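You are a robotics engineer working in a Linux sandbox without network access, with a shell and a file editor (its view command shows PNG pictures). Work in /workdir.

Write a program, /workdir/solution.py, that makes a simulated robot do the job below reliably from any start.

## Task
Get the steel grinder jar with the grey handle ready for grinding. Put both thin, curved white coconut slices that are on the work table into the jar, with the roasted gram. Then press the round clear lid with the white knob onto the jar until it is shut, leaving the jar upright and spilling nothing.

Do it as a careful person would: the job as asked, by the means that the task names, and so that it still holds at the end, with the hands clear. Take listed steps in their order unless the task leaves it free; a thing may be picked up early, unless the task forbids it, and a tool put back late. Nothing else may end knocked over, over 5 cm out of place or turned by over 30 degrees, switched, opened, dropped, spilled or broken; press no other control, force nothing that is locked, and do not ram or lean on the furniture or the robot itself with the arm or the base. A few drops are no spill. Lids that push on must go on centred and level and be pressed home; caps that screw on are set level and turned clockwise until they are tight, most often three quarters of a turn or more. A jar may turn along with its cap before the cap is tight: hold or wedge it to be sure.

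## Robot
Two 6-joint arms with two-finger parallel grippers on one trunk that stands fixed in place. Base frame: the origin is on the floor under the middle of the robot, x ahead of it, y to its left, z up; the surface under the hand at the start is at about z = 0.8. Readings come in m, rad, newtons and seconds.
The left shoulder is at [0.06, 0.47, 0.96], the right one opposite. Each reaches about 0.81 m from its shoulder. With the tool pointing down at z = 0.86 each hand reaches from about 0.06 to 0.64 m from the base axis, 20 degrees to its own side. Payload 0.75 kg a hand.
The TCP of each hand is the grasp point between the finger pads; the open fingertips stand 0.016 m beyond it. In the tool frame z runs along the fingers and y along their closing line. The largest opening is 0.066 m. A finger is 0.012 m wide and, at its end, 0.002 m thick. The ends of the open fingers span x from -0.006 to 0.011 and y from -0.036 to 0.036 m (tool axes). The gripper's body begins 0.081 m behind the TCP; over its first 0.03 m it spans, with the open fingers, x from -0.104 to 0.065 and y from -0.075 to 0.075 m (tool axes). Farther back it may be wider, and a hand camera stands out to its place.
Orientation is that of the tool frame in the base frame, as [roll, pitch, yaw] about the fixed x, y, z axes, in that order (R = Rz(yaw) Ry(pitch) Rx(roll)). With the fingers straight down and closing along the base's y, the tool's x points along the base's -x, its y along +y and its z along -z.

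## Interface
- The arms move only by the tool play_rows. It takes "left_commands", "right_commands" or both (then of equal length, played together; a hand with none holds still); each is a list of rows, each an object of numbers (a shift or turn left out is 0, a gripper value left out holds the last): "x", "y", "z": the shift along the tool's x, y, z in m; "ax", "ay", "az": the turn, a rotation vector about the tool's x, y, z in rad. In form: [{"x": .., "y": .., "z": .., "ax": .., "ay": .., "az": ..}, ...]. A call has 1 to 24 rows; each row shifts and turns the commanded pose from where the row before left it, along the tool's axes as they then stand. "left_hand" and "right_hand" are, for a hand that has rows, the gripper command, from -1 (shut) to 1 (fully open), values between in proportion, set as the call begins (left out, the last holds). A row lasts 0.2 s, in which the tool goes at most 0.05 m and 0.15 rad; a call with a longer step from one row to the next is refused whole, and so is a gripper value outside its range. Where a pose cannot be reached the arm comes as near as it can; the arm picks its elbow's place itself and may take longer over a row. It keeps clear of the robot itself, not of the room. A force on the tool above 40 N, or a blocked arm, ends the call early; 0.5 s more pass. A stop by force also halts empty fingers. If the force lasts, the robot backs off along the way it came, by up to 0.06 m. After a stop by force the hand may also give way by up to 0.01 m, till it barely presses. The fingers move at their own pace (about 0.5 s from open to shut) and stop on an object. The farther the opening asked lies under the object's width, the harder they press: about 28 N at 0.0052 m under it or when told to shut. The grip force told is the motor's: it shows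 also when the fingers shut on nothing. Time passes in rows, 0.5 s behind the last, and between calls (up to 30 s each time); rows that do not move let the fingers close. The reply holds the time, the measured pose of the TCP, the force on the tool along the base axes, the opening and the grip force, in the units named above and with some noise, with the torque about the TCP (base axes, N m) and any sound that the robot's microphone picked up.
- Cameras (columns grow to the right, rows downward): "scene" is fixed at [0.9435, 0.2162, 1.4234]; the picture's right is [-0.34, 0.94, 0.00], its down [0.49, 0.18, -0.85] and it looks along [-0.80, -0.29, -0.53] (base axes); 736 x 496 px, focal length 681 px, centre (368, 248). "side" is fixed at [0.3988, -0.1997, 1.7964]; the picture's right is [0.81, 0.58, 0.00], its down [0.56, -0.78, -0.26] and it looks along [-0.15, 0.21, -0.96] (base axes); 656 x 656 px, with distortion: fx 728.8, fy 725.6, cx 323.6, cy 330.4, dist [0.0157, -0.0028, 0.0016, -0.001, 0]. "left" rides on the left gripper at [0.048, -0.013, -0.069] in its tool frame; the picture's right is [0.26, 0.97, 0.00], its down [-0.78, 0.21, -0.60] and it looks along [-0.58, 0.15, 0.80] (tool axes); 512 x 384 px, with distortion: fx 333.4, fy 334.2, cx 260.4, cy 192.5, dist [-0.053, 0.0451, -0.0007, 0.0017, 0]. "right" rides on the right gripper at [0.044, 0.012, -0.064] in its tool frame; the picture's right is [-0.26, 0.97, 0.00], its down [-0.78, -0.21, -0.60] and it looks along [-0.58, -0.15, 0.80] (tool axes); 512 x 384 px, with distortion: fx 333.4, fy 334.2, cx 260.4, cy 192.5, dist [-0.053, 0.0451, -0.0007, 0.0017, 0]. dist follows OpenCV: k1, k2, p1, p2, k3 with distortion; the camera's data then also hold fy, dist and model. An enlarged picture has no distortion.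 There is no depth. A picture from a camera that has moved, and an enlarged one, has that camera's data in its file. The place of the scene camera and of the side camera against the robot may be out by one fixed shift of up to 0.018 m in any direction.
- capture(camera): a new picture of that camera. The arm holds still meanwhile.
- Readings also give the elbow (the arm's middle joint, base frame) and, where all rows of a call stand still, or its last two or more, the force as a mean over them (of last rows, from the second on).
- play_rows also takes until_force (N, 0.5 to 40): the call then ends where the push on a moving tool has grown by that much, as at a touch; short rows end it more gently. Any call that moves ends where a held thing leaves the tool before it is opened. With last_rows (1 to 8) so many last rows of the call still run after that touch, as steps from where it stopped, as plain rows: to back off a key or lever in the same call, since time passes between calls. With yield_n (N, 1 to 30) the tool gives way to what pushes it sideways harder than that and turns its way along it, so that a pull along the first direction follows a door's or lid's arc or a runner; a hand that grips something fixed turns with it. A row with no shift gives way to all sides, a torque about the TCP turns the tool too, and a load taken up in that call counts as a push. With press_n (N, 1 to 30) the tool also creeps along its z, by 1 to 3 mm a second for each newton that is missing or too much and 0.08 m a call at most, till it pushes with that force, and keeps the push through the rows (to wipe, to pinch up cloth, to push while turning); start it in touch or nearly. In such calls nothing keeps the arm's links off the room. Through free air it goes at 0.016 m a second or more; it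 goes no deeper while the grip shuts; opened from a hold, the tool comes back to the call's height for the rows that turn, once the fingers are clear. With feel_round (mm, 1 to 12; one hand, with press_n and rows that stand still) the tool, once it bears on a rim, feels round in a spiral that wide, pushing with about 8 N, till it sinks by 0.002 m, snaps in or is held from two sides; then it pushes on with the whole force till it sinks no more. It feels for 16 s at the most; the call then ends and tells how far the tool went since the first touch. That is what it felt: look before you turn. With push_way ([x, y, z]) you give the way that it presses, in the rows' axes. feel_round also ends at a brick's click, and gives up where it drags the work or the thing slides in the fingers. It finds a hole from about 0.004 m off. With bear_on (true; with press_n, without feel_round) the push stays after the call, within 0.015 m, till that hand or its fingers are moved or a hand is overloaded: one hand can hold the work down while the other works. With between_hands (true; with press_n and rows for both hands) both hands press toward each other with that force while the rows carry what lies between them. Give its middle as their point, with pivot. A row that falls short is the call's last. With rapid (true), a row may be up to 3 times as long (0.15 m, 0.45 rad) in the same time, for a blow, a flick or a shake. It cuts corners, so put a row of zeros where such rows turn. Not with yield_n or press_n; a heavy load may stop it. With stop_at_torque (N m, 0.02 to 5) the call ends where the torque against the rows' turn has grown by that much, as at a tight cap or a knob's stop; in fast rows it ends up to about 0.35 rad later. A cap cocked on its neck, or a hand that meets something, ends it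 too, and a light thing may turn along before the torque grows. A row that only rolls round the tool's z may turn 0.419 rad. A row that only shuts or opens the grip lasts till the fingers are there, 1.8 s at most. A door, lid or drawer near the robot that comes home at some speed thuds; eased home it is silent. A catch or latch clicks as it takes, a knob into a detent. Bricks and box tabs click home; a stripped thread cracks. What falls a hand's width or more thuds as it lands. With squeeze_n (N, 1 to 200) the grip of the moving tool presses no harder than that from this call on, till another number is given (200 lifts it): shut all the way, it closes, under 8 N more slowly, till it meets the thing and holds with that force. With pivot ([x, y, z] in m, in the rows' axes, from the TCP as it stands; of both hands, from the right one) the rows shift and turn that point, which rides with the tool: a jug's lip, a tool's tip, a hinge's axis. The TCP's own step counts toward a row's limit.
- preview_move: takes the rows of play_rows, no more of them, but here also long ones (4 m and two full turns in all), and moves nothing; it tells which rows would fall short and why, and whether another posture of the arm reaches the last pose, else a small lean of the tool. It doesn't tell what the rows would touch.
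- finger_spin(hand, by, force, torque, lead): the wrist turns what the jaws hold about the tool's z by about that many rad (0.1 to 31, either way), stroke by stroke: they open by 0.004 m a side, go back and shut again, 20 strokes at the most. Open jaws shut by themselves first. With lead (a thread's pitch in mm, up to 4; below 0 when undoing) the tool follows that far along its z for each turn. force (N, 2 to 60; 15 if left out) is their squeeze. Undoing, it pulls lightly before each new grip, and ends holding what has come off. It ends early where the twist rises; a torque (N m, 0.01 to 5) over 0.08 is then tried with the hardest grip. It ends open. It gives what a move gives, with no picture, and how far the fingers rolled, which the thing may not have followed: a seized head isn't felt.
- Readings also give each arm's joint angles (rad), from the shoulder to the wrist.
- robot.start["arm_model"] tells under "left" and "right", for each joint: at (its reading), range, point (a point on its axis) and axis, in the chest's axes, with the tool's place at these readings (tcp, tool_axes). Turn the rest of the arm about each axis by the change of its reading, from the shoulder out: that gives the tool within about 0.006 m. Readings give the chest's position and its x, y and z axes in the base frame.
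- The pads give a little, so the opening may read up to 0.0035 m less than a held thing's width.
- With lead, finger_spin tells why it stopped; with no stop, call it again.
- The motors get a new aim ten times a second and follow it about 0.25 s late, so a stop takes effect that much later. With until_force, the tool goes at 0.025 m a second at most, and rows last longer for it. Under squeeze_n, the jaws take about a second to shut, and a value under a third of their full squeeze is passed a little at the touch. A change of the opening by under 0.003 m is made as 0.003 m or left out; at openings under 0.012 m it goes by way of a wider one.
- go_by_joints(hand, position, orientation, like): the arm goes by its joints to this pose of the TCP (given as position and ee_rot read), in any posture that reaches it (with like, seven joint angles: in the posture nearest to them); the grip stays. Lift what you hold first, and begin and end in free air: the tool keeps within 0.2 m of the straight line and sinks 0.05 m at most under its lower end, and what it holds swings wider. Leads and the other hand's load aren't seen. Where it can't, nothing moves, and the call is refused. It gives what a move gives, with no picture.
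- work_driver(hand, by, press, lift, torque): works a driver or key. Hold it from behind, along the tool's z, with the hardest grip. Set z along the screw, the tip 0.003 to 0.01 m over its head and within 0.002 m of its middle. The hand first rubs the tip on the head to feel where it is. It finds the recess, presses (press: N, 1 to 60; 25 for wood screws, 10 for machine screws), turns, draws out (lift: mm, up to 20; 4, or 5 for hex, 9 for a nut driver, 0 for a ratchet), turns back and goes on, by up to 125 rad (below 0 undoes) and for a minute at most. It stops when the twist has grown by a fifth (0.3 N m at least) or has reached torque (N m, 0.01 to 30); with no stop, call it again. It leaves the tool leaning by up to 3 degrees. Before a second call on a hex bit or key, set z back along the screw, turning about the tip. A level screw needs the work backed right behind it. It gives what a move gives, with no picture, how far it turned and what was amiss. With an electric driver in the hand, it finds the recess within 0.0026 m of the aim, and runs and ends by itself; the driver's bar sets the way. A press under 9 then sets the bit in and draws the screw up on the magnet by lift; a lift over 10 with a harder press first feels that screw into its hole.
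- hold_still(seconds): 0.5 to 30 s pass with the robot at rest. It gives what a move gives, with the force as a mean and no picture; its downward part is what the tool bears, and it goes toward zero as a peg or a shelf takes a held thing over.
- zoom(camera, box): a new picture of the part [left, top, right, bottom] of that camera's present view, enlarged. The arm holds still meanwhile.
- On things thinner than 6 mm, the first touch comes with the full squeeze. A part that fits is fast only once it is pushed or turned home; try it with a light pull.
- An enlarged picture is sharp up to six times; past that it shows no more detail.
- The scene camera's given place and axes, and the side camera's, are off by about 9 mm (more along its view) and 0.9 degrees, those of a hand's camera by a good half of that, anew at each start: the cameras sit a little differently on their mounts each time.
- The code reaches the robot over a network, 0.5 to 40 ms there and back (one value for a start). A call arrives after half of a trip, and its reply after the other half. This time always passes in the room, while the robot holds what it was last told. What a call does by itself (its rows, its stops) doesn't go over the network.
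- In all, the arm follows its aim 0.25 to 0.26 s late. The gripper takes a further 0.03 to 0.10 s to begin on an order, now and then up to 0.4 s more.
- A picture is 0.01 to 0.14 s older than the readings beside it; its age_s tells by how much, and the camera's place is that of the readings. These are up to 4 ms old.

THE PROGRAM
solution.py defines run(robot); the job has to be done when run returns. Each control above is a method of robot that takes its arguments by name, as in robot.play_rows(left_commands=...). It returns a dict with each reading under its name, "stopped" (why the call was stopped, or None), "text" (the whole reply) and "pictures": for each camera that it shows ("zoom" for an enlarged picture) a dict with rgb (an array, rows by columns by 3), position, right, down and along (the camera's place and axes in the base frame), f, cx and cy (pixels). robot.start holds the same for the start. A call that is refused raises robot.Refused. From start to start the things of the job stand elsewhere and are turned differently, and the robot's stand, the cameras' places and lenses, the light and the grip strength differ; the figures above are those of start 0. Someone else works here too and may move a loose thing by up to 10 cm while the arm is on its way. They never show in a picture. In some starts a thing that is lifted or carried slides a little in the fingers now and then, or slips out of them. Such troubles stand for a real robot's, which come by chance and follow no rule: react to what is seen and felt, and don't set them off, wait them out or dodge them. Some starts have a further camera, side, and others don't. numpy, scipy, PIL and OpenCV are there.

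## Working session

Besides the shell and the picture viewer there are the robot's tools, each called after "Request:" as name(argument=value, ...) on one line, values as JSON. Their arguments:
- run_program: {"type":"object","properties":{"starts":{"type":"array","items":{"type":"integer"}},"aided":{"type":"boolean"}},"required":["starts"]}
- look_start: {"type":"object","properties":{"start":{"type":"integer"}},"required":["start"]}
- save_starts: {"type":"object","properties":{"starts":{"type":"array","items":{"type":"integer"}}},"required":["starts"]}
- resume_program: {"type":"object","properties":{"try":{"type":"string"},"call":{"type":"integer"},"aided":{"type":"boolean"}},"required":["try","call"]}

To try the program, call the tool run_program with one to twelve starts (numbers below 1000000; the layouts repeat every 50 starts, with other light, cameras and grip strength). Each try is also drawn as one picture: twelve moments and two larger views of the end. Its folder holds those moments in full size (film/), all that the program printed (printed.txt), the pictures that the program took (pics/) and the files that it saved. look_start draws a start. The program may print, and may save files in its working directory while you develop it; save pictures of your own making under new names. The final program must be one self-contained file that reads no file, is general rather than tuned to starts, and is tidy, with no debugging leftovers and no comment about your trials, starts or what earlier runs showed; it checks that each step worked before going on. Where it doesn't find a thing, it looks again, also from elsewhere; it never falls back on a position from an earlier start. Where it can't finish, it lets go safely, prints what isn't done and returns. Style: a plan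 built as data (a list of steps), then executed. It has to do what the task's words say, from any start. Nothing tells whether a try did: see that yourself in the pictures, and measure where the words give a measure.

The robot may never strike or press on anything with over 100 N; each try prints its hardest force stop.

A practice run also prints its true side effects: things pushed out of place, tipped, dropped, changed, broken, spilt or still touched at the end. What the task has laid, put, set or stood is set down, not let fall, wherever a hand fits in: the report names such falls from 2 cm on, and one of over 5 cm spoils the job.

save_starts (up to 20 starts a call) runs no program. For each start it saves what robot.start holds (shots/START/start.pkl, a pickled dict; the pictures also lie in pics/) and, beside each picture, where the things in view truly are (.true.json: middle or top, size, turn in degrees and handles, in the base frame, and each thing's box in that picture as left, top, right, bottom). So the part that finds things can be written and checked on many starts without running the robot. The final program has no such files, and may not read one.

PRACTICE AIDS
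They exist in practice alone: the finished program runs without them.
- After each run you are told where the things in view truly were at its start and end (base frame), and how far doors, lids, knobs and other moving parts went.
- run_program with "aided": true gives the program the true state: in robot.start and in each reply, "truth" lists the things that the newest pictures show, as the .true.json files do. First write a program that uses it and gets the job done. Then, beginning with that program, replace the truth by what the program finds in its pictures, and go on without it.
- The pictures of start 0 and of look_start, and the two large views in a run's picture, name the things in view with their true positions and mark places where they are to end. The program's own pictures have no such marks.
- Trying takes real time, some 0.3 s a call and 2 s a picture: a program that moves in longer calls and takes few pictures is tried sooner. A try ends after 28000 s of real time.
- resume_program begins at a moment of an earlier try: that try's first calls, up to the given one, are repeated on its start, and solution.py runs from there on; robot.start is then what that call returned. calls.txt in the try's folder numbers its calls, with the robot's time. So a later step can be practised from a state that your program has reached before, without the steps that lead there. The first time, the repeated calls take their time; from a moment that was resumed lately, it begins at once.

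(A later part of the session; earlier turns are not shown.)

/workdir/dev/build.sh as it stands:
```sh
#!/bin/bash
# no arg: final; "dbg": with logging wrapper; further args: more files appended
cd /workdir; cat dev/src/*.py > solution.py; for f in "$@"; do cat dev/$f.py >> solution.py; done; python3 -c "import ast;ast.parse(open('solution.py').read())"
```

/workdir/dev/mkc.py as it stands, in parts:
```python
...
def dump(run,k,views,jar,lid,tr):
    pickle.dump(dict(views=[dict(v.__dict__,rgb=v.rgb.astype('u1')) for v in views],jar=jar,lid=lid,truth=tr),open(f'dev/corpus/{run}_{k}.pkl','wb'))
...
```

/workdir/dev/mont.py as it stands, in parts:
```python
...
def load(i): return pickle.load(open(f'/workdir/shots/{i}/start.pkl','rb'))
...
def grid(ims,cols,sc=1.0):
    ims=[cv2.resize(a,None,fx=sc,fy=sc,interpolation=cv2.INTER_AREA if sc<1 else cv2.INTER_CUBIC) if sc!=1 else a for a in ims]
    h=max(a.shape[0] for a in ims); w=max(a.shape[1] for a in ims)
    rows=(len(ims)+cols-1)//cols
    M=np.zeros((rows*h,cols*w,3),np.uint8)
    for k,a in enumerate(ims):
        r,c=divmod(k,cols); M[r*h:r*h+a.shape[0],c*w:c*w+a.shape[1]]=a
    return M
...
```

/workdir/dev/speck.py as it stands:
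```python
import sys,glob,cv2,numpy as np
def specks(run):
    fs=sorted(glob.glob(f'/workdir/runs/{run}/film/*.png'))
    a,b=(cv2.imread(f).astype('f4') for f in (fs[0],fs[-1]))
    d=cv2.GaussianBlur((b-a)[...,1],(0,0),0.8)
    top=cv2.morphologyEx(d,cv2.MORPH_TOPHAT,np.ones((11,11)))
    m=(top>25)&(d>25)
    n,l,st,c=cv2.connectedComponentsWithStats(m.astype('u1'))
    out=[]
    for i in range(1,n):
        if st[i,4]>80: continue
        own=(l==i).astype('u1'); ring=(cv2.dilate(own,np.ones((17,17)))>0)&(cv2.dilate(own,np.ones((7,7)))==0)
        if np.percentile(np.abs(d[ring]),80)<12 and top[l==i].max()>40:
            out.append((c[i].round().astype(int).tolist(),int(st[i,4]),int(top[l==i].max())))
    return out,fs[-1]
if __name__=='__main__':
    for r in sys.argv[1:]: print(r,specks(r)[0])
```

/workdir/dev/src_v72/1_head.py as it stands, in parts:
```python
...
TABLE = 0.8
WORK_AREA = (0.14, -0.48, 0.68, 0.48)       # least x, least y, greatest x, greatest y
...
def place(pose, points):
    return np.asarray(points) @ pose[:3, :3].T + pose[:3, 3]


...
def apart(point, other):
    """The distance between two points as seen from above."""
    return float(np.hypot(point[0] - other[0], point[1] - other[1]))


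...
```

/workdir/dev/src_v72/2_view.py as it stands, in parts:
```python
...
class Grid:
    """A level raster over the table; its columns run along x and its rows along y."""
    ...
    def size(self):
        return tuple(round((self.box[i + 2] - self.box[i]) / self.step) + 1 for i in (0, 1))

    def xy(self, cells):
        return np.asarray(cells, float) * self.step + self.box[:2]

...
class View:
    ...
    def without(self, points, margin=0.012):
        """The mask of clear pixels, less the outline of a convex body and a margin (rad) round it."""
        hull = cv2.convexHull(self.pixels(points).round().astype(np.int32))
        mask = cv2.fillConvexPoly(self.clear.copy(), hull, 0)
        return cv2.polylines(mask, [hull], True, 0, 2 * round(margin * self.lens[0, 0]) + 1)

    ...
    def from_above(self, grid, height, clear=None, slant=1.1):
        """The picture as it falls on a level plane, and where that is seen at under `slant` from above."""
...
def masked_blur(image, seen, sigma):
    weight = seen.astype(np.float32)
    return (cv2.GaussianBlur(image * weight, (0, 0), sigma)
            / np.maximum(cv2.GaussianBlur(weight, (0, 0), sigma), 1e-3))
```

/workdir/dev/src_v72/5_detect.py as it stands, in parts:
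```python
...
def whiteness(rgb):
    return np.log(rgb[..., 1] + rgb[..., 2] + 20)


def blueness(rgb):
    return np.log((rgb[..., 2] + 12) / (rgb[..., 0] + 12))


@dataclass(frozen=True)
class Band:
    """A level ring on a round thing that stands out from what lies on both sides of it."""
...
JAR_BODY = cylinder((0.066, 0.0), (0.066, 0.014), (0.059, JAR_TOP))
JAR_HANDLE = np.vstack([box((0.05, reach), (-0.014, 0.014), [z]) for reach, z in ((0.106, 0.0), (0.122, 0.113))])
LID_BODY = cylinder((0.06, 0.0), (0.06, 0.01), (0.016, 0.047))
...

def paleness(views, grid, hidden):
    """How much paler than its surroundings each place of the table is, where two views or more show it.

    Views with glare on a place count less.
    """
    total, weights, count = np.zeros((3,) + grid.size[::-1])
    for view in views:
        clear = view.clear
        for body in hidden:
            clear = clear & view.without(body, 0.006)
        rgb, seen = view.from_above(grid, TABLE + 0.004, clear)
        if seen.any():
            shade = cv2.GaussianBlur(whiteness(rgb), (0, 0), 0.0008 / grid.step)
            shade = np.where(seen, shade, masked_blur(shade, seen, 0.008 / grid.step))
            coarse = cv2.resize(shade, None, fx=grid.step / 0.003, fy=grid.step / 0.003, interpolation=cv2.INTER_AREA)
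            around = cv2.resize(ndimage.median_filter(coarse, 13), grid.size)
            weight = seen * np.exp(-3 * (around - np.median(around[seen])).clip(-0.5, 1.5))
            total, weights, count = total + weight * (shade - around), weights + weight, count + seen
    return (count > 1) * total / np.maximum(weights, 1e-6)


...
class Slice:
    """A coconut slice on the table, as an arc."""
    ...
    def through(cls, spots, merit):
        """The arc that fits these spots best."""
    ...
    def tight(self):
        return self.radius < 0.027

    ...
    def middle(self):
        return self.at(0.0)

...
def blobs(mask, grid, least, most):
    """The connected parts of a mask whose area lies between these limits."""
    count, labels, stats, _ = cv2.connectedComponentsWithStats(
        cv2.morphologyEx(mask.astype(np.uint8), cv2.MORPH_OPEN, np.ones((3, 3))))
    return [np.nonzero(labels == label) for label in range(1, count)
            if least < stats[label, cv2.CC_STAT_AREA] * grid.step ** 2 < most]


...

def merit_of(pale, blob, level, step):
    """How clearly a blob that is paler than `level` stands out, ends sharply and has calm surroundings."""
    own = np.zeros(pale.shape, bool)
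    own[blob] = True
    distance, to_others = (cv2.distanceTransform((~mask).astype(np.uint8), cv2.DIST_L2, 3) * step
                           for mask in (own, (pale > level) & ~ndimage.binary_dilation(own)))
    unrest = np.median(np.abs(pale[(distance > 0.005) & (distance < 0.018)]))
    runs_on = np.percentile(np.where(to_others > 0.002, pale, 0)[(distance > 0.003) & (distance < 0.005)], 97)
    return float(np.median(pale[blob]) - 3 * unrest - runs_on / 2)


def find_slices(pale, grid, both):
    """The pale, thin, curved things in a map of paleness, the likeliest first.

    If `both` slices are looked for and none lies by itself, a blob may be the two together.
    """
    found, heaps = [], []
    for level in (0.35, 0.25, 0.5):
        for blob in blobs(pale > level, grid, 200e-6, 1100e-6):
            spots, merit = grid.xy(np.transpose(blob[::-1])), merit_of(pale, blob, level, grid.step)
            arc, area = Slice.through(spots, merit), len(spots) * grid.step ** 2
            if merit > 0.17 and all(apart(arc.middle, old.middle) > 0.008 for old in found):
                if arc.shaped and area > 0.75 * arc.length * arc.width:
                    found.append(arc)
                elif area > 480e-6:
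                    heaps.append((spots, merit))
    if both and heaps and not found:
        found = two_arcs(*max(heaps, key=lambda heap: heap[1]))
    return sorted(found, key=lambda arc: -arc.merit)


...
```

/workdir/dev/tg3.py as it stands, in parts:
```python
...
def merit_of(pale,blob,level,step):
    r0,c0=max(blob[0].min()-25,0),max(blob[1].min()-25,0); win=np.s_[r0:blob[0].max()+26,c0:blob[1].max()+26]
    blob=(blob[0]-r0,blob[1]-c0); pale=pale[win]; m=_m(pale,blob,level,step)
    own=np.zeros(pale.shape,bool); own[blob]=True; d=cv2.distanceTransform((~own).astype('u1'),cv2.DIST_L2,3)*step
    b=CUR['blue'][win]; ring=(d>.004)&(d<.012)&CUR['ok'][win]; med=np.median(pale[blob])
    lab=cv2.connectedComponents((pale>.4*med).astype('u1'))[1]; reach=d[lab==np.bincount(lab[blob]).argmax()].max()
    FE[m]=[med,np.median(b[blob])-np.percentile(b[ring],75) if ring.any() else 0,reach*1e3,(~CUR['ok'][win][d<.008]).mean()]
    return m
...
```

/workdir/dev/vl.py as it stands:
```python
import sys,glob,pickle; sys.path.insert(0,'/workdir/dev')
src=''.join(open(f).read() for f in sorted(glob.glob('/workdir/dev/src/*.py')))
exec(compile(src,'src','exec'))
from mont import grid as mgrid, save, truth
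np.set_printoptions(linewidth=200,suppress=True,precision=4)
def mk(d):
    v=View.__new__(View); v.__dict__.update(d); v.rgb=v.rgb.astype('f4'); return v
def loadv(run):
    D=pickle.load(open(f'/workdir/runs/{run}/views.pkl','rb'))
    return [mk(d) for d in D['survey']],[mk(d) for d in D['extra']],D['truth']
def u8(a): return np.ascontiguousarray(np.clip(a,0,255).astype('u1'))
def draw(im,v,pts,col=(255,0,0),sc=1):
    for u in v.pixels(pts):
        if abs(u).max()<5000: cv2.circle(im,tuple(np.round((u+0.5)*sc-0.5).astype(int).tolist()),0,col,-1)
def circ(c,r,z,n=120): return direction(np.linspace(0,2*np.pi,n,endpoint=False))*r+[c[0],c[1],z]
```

```bash
cd /workdir; cat dev/tg2.py; cat > dev/tg4.py <<'EOF'
exec(open('dev/vl.py').read())
from multiprocessing import Pool
G=Grid(WORK_AREA,0.001)
def find2(pale,ok,levels,thr=0.0,new=True):
    found=[]
    for level in levels:
        for blob in blobs(pale>level,G,200e-6,1100e-6):
            spots=G.xy(np.transpose(blob[::-1]))
            r0,c0=max(blob[0].min()-25,0),max(blob[1].min()-25,0); win=np.s_[r0:blob[0].max()+26,c0:blob[1].max()+26]
            b=(blob[0]-r0,blob[1]-c0); m=merit_of(pale[win],b,level,G.step)
            arc,area=Slice.through(spots,m),len(spots)*G.step**2
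            if new:
                own=np.zeros(pale[win].shape,bool); own[b]=True; d=cv2.distanceTransform((~own).astype('u1'),cv2.DIST_L2,3)*G.step
                arc.merit-=5*max(arc.radius-0.055,0)+(~ok[win][d<.008]).mean()
            arc.level=level
            if arc.merit>thr and arc.shaped and area>0.75*arc.length*arc.width and all(apart(arc.middle,o.middle)>0.008 for o in found): found.append(arc)
    return found
VAR={'old':('old',1,0,(.35,.25,.5),.17,False),'n352':('b7',.85,.43,(.35,.25,.5),.15,True),'n235':('b7',.85,.43,(.25,.35,.5),.15,True),'n3':('b7',.85,.43,(.3,.22,.4,.5),.15,True)}
def work(f):
    D=pickle.load(open(f,'rb')); out={}
    for name,(k,a,b,lv,thr,new) in VAR.items():
        w,bl,ab=(x.astype('f8') for x in D[k]); F=find2(a*w+b*bl,D['count']>1,lv,thr,new)
        row=lambda a:(a.merit,a.radius*1e3,a.length*1e3,a.width*1e3,*a.middle[:2],a.level,a.facing)
        out[name]=[max([row(a) for a in F if apart(a.middle,c)<.02],default=(-1,0,0,0,*c[:2],0,0)) for c in D['truth']],[row(a) for a in F if all(apart(a.middle,c)>=.024 for c in D['truth'])]
    return D['name'],out
if __name__=='__main__':
    cv2.setNumThreads(1); np.set_printoptions(precision=2)
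    with Pool(2) as p: R=p.map(work,sorted(glob.glob('dev/maps/*.pkl')),4)
    pickle.dump(R,open('/tmp/tg4.pkl','wb'))
    O=np.array([t for _,o in R for t in o['old'][0]]); names=[r for r,o in R for t in o['old'][0]]
    for name in VAR:
        T=np.array([t for _,o in R for t in o[name][0]]); tp=T[:,0]; fp=np.sort([t[0] for _,o in R for t in o[name][1]])[::-1]
        print(name,'n',len(tp),'none',[r for r,o in R for t in o[name][0] if t[0]<0],'low',np.sort(tp[tp>=0])[:10],'| FP',len(fp),fp[:12])
        for lab,sel in (('tight',(T[:,1]<25)&(tp>0)),('gentle',(T[:,1]>=25)&(tp>0))):
            print('  ',lab,sel.sum(),np.percentile(T[sel][:,[1,2,3]],[0,1,5,50,95,99,100],axis=0).T.round(1).tolist())
        both=(tp>0)&(O[:,0]>0); d=np.hypot(*(T-O)[both][:,4:6].T)*1e3
        print('   shift',np.percentile(d,[50,90,99,100]).round(1))
EOF
time python3 dev/tg4.py
```

```text
exec(open('dev/tg.py').read().split("VAR=")[0])
def work(f):
    D=pickle.load(open(f,'rb')); views=[mk(d) for d in D['views']]
    L=list(layers(views,G,(place(D['jar'],JAR_BODY),place(D['jar'],JAR_HANDLE),place(D['lid'],LID_BODY)))); count=sum(l[0].astype('u1') for l in L)
    out=dict(name=os.path.basename(f)[:-4].replace('_start','_'),truth=D['truth'],count=count)
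    for name,W in (('old',[s*np.exp(-3*rel(w,s)) for s,_,w,_,b in L]),('b7',[s*np.exp(-7*b.clip(-.4,.2)) for s,_,w,_,b in L])):
        av=lambda fn:((count>1)*sum(k*fn(l) for k,l in zip(W,L))/np.maximum(sum(W),1e-6)).astype('f2')
        out[name]=av(lambda l:l[1]-l[2]),av(lambda l:l[3]-l[4]),av(lambda l:l[3])
    pickle.dump(out,open(f.replace('corpus','maps'),'wb'))
if __name__=='__main__':
    cv2.setNumThreads(1); os.makedirs('dev/maps',exist_ok=True)
    with Pool(2) as p: p.map(work,sorted(glob.glob('dev/corpus/*.pkl')),4)
old n 364 none ['050_12_2', '051_12_2', '051_12_4', '054_41_0', '087_116_1', '087_116_2', '087_116_3'] low [0.18 0.19 0.2  0.21 0.21 0.21 0.22 0.23 0.23 0.23] | FP 3 [0.27 0.24 0.19]
   tight 170 [[17.1, 17.4, 17.9, 18.5, 19.0, 19.5, 20.9], [37.6, 38.4, 45.2, 47.6, 49.1, 50.4, 51.0], [6.4, 6.7, 6.9, 7.4, 9.5, 10.1, 10.4]]
   gentle 187 [[31.1, 32.4, 34.1, 39.1, 58.4, 66.8, 87.6], [47.8, 49.4, 51.2, 54.9, 56.8, 57.6, 58.6], [6.0, 6.1, 6.8, 8.4, 9.2, 9.8, 10.1]]
   shift [0. 0. 0. 0.]
n352 n 364 none ['050_12_2', '051_12_2', '051_12_4', '054_41_0'] low [0.22 0.24 0.25 0.26 0.26 0.26 0.28 0.28 0.29 0.29] | FP 0 []
   tight 170 [[17.2, 17.5, 17.9, 18.6, 19.1, 20.0, 20.7], [37.3, 38.5, 45.4, 47.7, 49.3, 50.1, 51.2], [6.5, 6.6, 6.8, 7.7, 9.9, 10.1, 11.1]]
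   gentle 190 [[28.0, 33.8, 34.3, 39.4, 52.2, 66.6, 70.0], [47.8, 51.2, 52.8, 55.3, 56.9, 57.5, 58.2], [6.5, 7.2, 7.4, 8.6, 9.6, 9.9, 10.0]]
   shift [0.3 0.9 2.6 2.9]
n235 n 364 none ['050_12_2', '051_12_2', '051_12_4', '054_41_0'] low [0.21 0.24 0.25 0.26 0.26 0.27 0.28 0.28 0.28 0.28] | FP 0 []
   tight 170 [[17.5, 17.6, 18.0, 18.6, 19.2, 20.3, 21.2], [37.1, 39.1, 46.6, 48.6, 50.0, 51.5, 52.7], [6.8, 7.2, 7.5, 8.5, 10.6, 10.9, 11.9]]
   gentle 190 [[31.6, 34.2, 35.2, 39.4, 53.7, 69.1, 79.8], [36.6, 49.6, 53.4, 56.0, 57.5, 58.3, 60.1], [6.3, 7.7, 8.3, 9.4, 10.5, 10.7, 10.7]]
   shift [ 0.4  1.2  2.9 10.8]
n3 n 364 none ['051_12_2', '051_12_4', '054_41_0'] low [0.21 0.25 0.25 0.26 0.26 0.27 0.28 0.28 0.29 0.3 ] | FP 0 []
   tight 171 [[17.3, 17.5, 17.9, 18.6, 19.2, 20.3, 21.1], [36.7, 38.0, 45.8, 48.1, 49.9, 51.0, 51.8], [6.7, 7.0, 7.2, 8.1, 10.2, 10.5, 11.6]]
   gentle 190 [[27.9, 33.7, 35.1, 39.5, 50.9, 69.3, 70.8], [48.1, 51.6, 53.5, 55.7, 57.1, 58.1, 59.0], [6.9, 7.7, 7.9, 9.0, 10.1, 10.3, 10.4]]
   shift [0.4 1.1 2.7 3.1]
real	0m19.025s
user	0m34.495s
sys	0m2.451s
```

```bash
cd /workdir; python3 - <<'EOF'
p='dev/src/5_detect.py'; s=open(p).read()
a=s.index('def paleness(views'); b=s.index('@dataclass\nclass Slice')
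s=s[:a]+'''def with_surroundings(shade, seen, grid):
    """A map of some shade, smoothed, and the median of that shade round each of its places."""
    shade = cv2.GaussianBlur(shade, (0, 0), 0.0008 / grid.step)
    shade = np.where(seen, shade, masked_blur(shade, seen, 0.008 / grid.step))
    coarse = cv2.resize(shade, None, fx=grid.step / 0.003, fy=grid.step / 0.003, interpolation=cv2.INTER_AREA)
    return shade, cv2.resize(ndimage.median_filter(coarse, 13), grid.size)


def paleness(views, grid, hidden):
    """How much paler than its surroundings each place of the table is; 0 where fewer than two views show it.

    A view counts less where glare has bleached the table in it.
    """
    total, weights, count = np.zeros((3,) + grid.size[::-1])
    for view in views:
        clear = view.clear
        for body in hidden:
            clear = clear & view.without(body, 0.006)
        rgb, seen = view.from_above(grid, TABLE + 0.004, clear)
        if seen.any():
            white, white_around = with_surroundings(whiteness(rgb), seen, grid)
            blue, blue_around = with_surroundings(blueness(rgb), seen, grid)
            weight = seen * np.exp(-7 * blue_around.clip(-0.4, 0.2))
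            total += weight * (0.85 * (white - white_around) + 0.43 * (blue - blue_around))
            weights += weight
            count += seen
    return (count > 1) * total / np.maximum(weights, 1e-6)


'''+s[b:]
s=s.replace("return self.radius < 0.027","return self.radius < 0.0245")
s=s.replace('''    """How clearly a blob that is paler than `level` stands out, ends sharply and has calm surroundings."""''','''    """How clearly a blob that is paler than `level` stands out, ends sharply and has calm, visible surroundings."""''')
s=s.replace('''    return float(np.median(pale[blob]) - 3 * unrest - runs_on / 2)''','''    unseen = np.mean(pale[distance < 0.008] == 0)
    return float(np.median(pale[blob]) - 3 * unrest - runs_on / 2 - unseen)''')
old=s[s.index("            spots, merit = grid.xy(np.transpose(blob[::-1]))"):s.index("    if both and heaps and not found:")]
new='''            spots, merit = grid.xy(np.transpose(blob[::-1])), merit_of(pale, blob, level, grid.step)
            arc, area = Slice.through(spots, merit), len(spots) * grid.step ** 2
            if all(apart(arc.middle, old.middle) > 0.008 for old in found):
                if arc.shaped and area > 0.75 * arc.length * arc.width:
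                    arc.merit -= 5 * max(arc.radius - 0.055, 0)     # a plate's rim is straighter than a slice
                    if arc.merit > LEAST_MERIT:
                        found.append(arc)
                elif area > 480e-6 and merit > LEAST_MERIT:
                    heaps.append((spots, merit))
'''
s=s.replace(old,new)
s=s.replace('''def merit_of(pale''','''LEAST_MERIT = 0.15


def merit_of(pale''')
open(p,'w').write(s)
EOF
cat > dev/tg5.py <<'EOF'
exec(open('dev/vl.py').read())
from multiprocessing import Pool
import os
G=Grid(WORK_AREA,0.001)
def work(f):
    D=pickle.load(open(f,'rb')); views=[mk(d) for d in D['views']]
    pale=paleness(views,G,(place(D['jar'],JAR_BODY),place(D['jar'],JAR_HANDLE),place(D['lid'],LID_BODY)))
    F=find_slices(pale,G,True)
    row=lambda a:(a.merit,a.radius*1e3,a.length*1e3,a.width*1e3,*a.middle[:2])
    return os.path.basename(f)[:-4].replace('_start','_'),[max([row(a) for a in F if apart(a.middle,c)<.02],default=(-1,0,0,0,*c[:2])) for c in D['truth']],[row(a) for a in F if all(apart(a.middle,c)>=.024 for c in D['truth'])]
if __name__=='__main__':
    cv2.setNumThreads(1); np.set_printoptions(precision=2)
    with Pool(2) as p: R=p.map(work,sorted(glob.glob('dev/corpus/*.pkl')),4)
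    T=np.array([t for _,tp,_ in R for t in tp]); tp=T[:,0]
    print('n',len(tp),'none',[r for r,o,_ in R for t in o if t[0]<0],'low',np.sort(tp[tp>=0])[:10])
    print('FP',[(r,np.round(t,3).tolist(),len(o)) for r,o,f in R for t in f])
    for lab,sel in (('tight',(T[:,1]<24.5)&(tp>0)),('gentle',(T[:,1]>=24.5)&(tp>0))):
        print('  ',lab,sel.sum(),np.percentile(T[sel][:,[1,2,3]],[0,1,5,50,95,99,100],axis=0).T.round(1).tolist())
EOF
time python3 dev/tg5.py
```

```text
n 364 none ['050_12_2', '051_12_2', '051_12_4', '054_41_0'] low [0.22 0.24 0.25 0.26 0.26 0.26 0.28 0.28 0.29 0.29]
FP []
   tight 170 [[17.2, 17.5, 17.9, 18.6, 19.1, 19.9, 20.7], [37.3, 38.5, 45.4, 47.7, 49.3, 50.1, 51.2], [6.5, 6.6, 6.8, 7.7, 9.9, 10.1, 11.1]]
   gentle 190 [[28.0, 33.8, 34.3, 39.4, 52.2, 66.6, 70.0], [47.8, 51.2, 52.8, 55.3, 56.9, 57.5, 58.2], [6.5, 7.2, 7.4, 8.6, 9.6, 9.9, 10.0]]
real	3m36.439s
user	6m57.065s
sys	0m9.420s
```

```bash
cd /workdir; dev/build.sh; cp solution.py dev/final_v73.py; rm -rf dev/src_v73; cp -r dev/src dev/src_v73; awk 'length>120' solution.py | wc -l; python3 -m pyflakes solution.py 2>&1 | head; wc -l solution.py; cat dev/ends.py; python3 dev/ends.py 087_start117 087_start118 087_start119 087_start120 087_start121 087_start122 087_start123; for s in 117 118 119 120 121 122 123; do python3 dev/speck.py 087_start$s 2>&1 | tail -3; done
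```

```text
0
python3.13: No module named pyflakes
1711 solution.py
import sys,glob,numpy as np,cv2
from PIL import Image
cols=[]
for r in sys.argv[1:]:
    a=np.array(Image.open(sorted(glob.glob(f'runs/{r}/film/*.png'))[-1]).convert('RGB'))
    z=np.array(Image.open(sorted(glob.glob(f'runs/{r}/pics/*_zoom.png'),key=lambda p:int(p.split('/')[-1].split('_')[0]))[-1]).convert('RGB'))
    a=cv2.resize(a,(400,270),interpolation=cv2.INTER_AREA); z=cv2.resize(z,(400,300),interpolation=cv2.INTER_AREA)
    cv2.putText(a,r,(5,18),0,.6,(255,255,0),2); cols.append(np.vstack([a,z]))
n=(len(cols)+1)//2; cols+=[cols[0]*0]*(2*n-len(cols))
Image.fromarray(np.vstack([np.hstack(cols[:n]),np.hstack(cols[n:])])).save('dev/a.png')
087_start117 [([531, 116], 12, 43), ([343, 227], 47, 51), ([472, 346], 71, 60)]
087_start118 [([285, 149], 12, 41), ([304, 148], 18, 45), ([463, 348], 30, 42)]
087_start119 [([610, 117], 30, 44), ([528, 381], 55, 43)]
087_start120 [([213, 93], 37, 49), ([348, 255], 10, 41), ([365, 352], 19, 110), ([370, 372], 42, 50)]
087_start121 [([316, 232], 12, 92)]
087_start122 []
087_start123 [([132, 120], 41, 76), ([528, 296], 17, 89)]
```

View /workdir/dev/a.png

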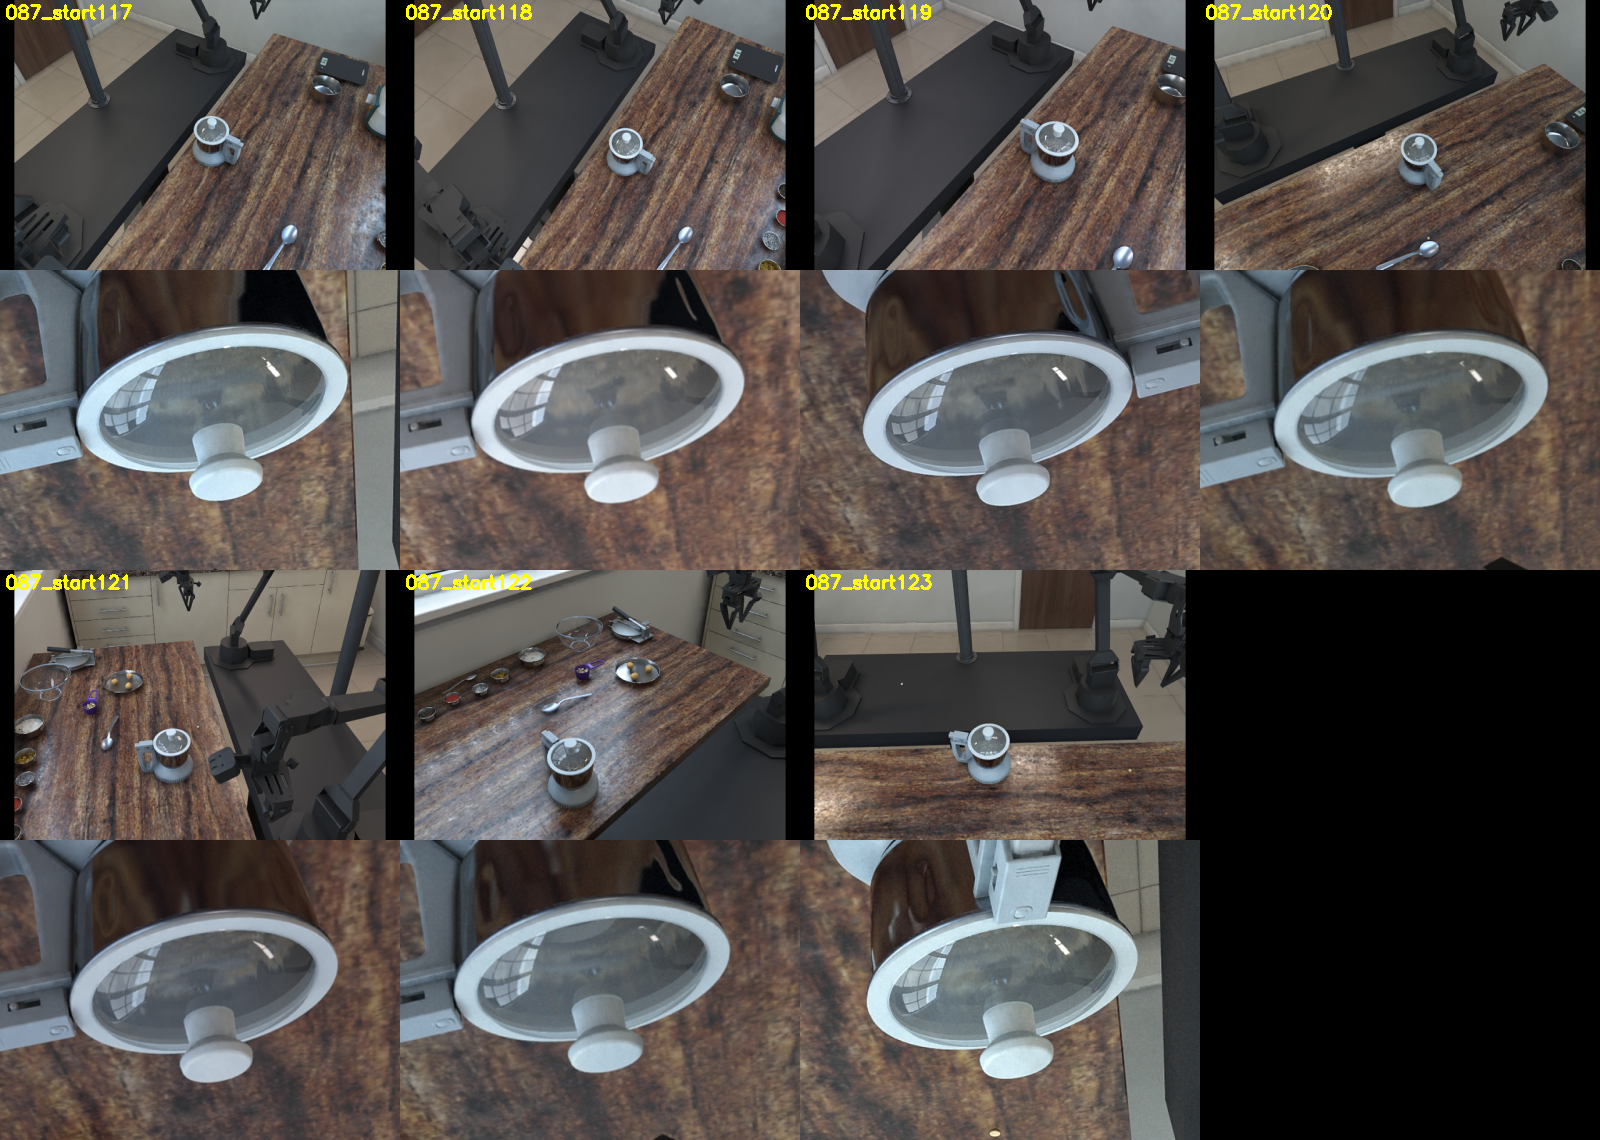

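Request:
run_program(starts=[116])

```text
start 116: the program ran to its end; ended at 617 s after 378 calls; force stops 0; side effects: none; picture: runs/093_start116/film.png
truly, at the start (base frame, m): coconut slice middle [0.51, -0.063, 0.803], turned 2.0 degrees; grinder jar middle [0.282, 0.031, 0.856], turned 94.0 degrees; coconut slice middle [0.251, -0.197, 0.803], turned -10.0 degrees; lid latch middle [0.287, -0.042, 0.904], slid to 0.0 (shut 0.0, open 0.009); jar spindle middle [0.281, 0.054, 0.831], turned to -0.0 degrees (shut 0.0, open 360.0); grinder jar lid middle [0.39, 0.2, 0.823], turned -90.0 degrees
truly, at the end (base frame, m): coconut slice middle [0.306, 0.063, 0.86], turned 123.0 degrees; grinder jar middle [0.279, 0.038, 0.856], turned 93.0 degrees; coconut slice middle [0.294, 0.08, 0.858], turned -10.0 degrees; dough ball middle [0.549, -0.486, 0.816]; dough ball middle [0.555, -0.41, 0.816]; steel bowl middle [0.565, 0.55, 0.828], turned -90.0 degrees; small steel plate middle [0.575, -0.45, 0.809], turned -90.0 degrees; kitchen scale tare button middle [0.517, 0.706, 0.819], slid to -0.0 (shut 0.0, open 0.002); dough ball middle [0.614, -0.451, 0.817]
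truly, parts that move: lid latch slides from 0 (shut) to 9 (open) mm: 0 at the start, 0 to 0 on the way, 0 at the end; jar spindle turns from 0 (shut) to 360 (open) degrees: -0 at the start, -0 to -0 on the way, 0 at the end; kitchen scale tare button slides from 0 (shut) to 2 (open) mm: -0 at the start, -0 to -0 on the way, -0 at the end
Done: both slices are in the jar and its lid is shut.
```

```bash
cd /workdir; cat dev/speck.py
```

```text
import sys,glob,cv2,numpy as np
def specks(run):
    fs=sorted(glob.glob(f'/workdir/runs/{run}/film/*.png'))
    a,b=(cv2.imread(f).astype('f4') for f in (fs[0],fs[-1]))
    d=cv2.GaussianBlur((b-a)[...,1],(0,0),0.8)
    top=cv2.morphologyEx(d,cv2.MORPH_TOPHAT,np.ones((11,11)))
    m=(top>25)&(d>25)
    n,l,st,c=cv2.connectedComponentsWithStats(m.astype('u1'))
    out=[]
    for i in range(1,n):
        if st[i,4]>80: continue
        own=(l==i).astype('u1'); ring=(cv2.dilate(own,np.ones((17,17)))>0)&(cv2.dilate(own,np.ones((7,7)))==0)
        if np.percentile(np.abs(d[ring]),80)<12 and top[l==i].max()>40:
            out.append((c[i].round().astype(int).tolist(),int(st[i,4]),int(top[l==i].max())))
    return out,fs[-1]
if __name__=='__main__':
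    for r in sys.argv[1:]: print(r,specks(r)[0])
```

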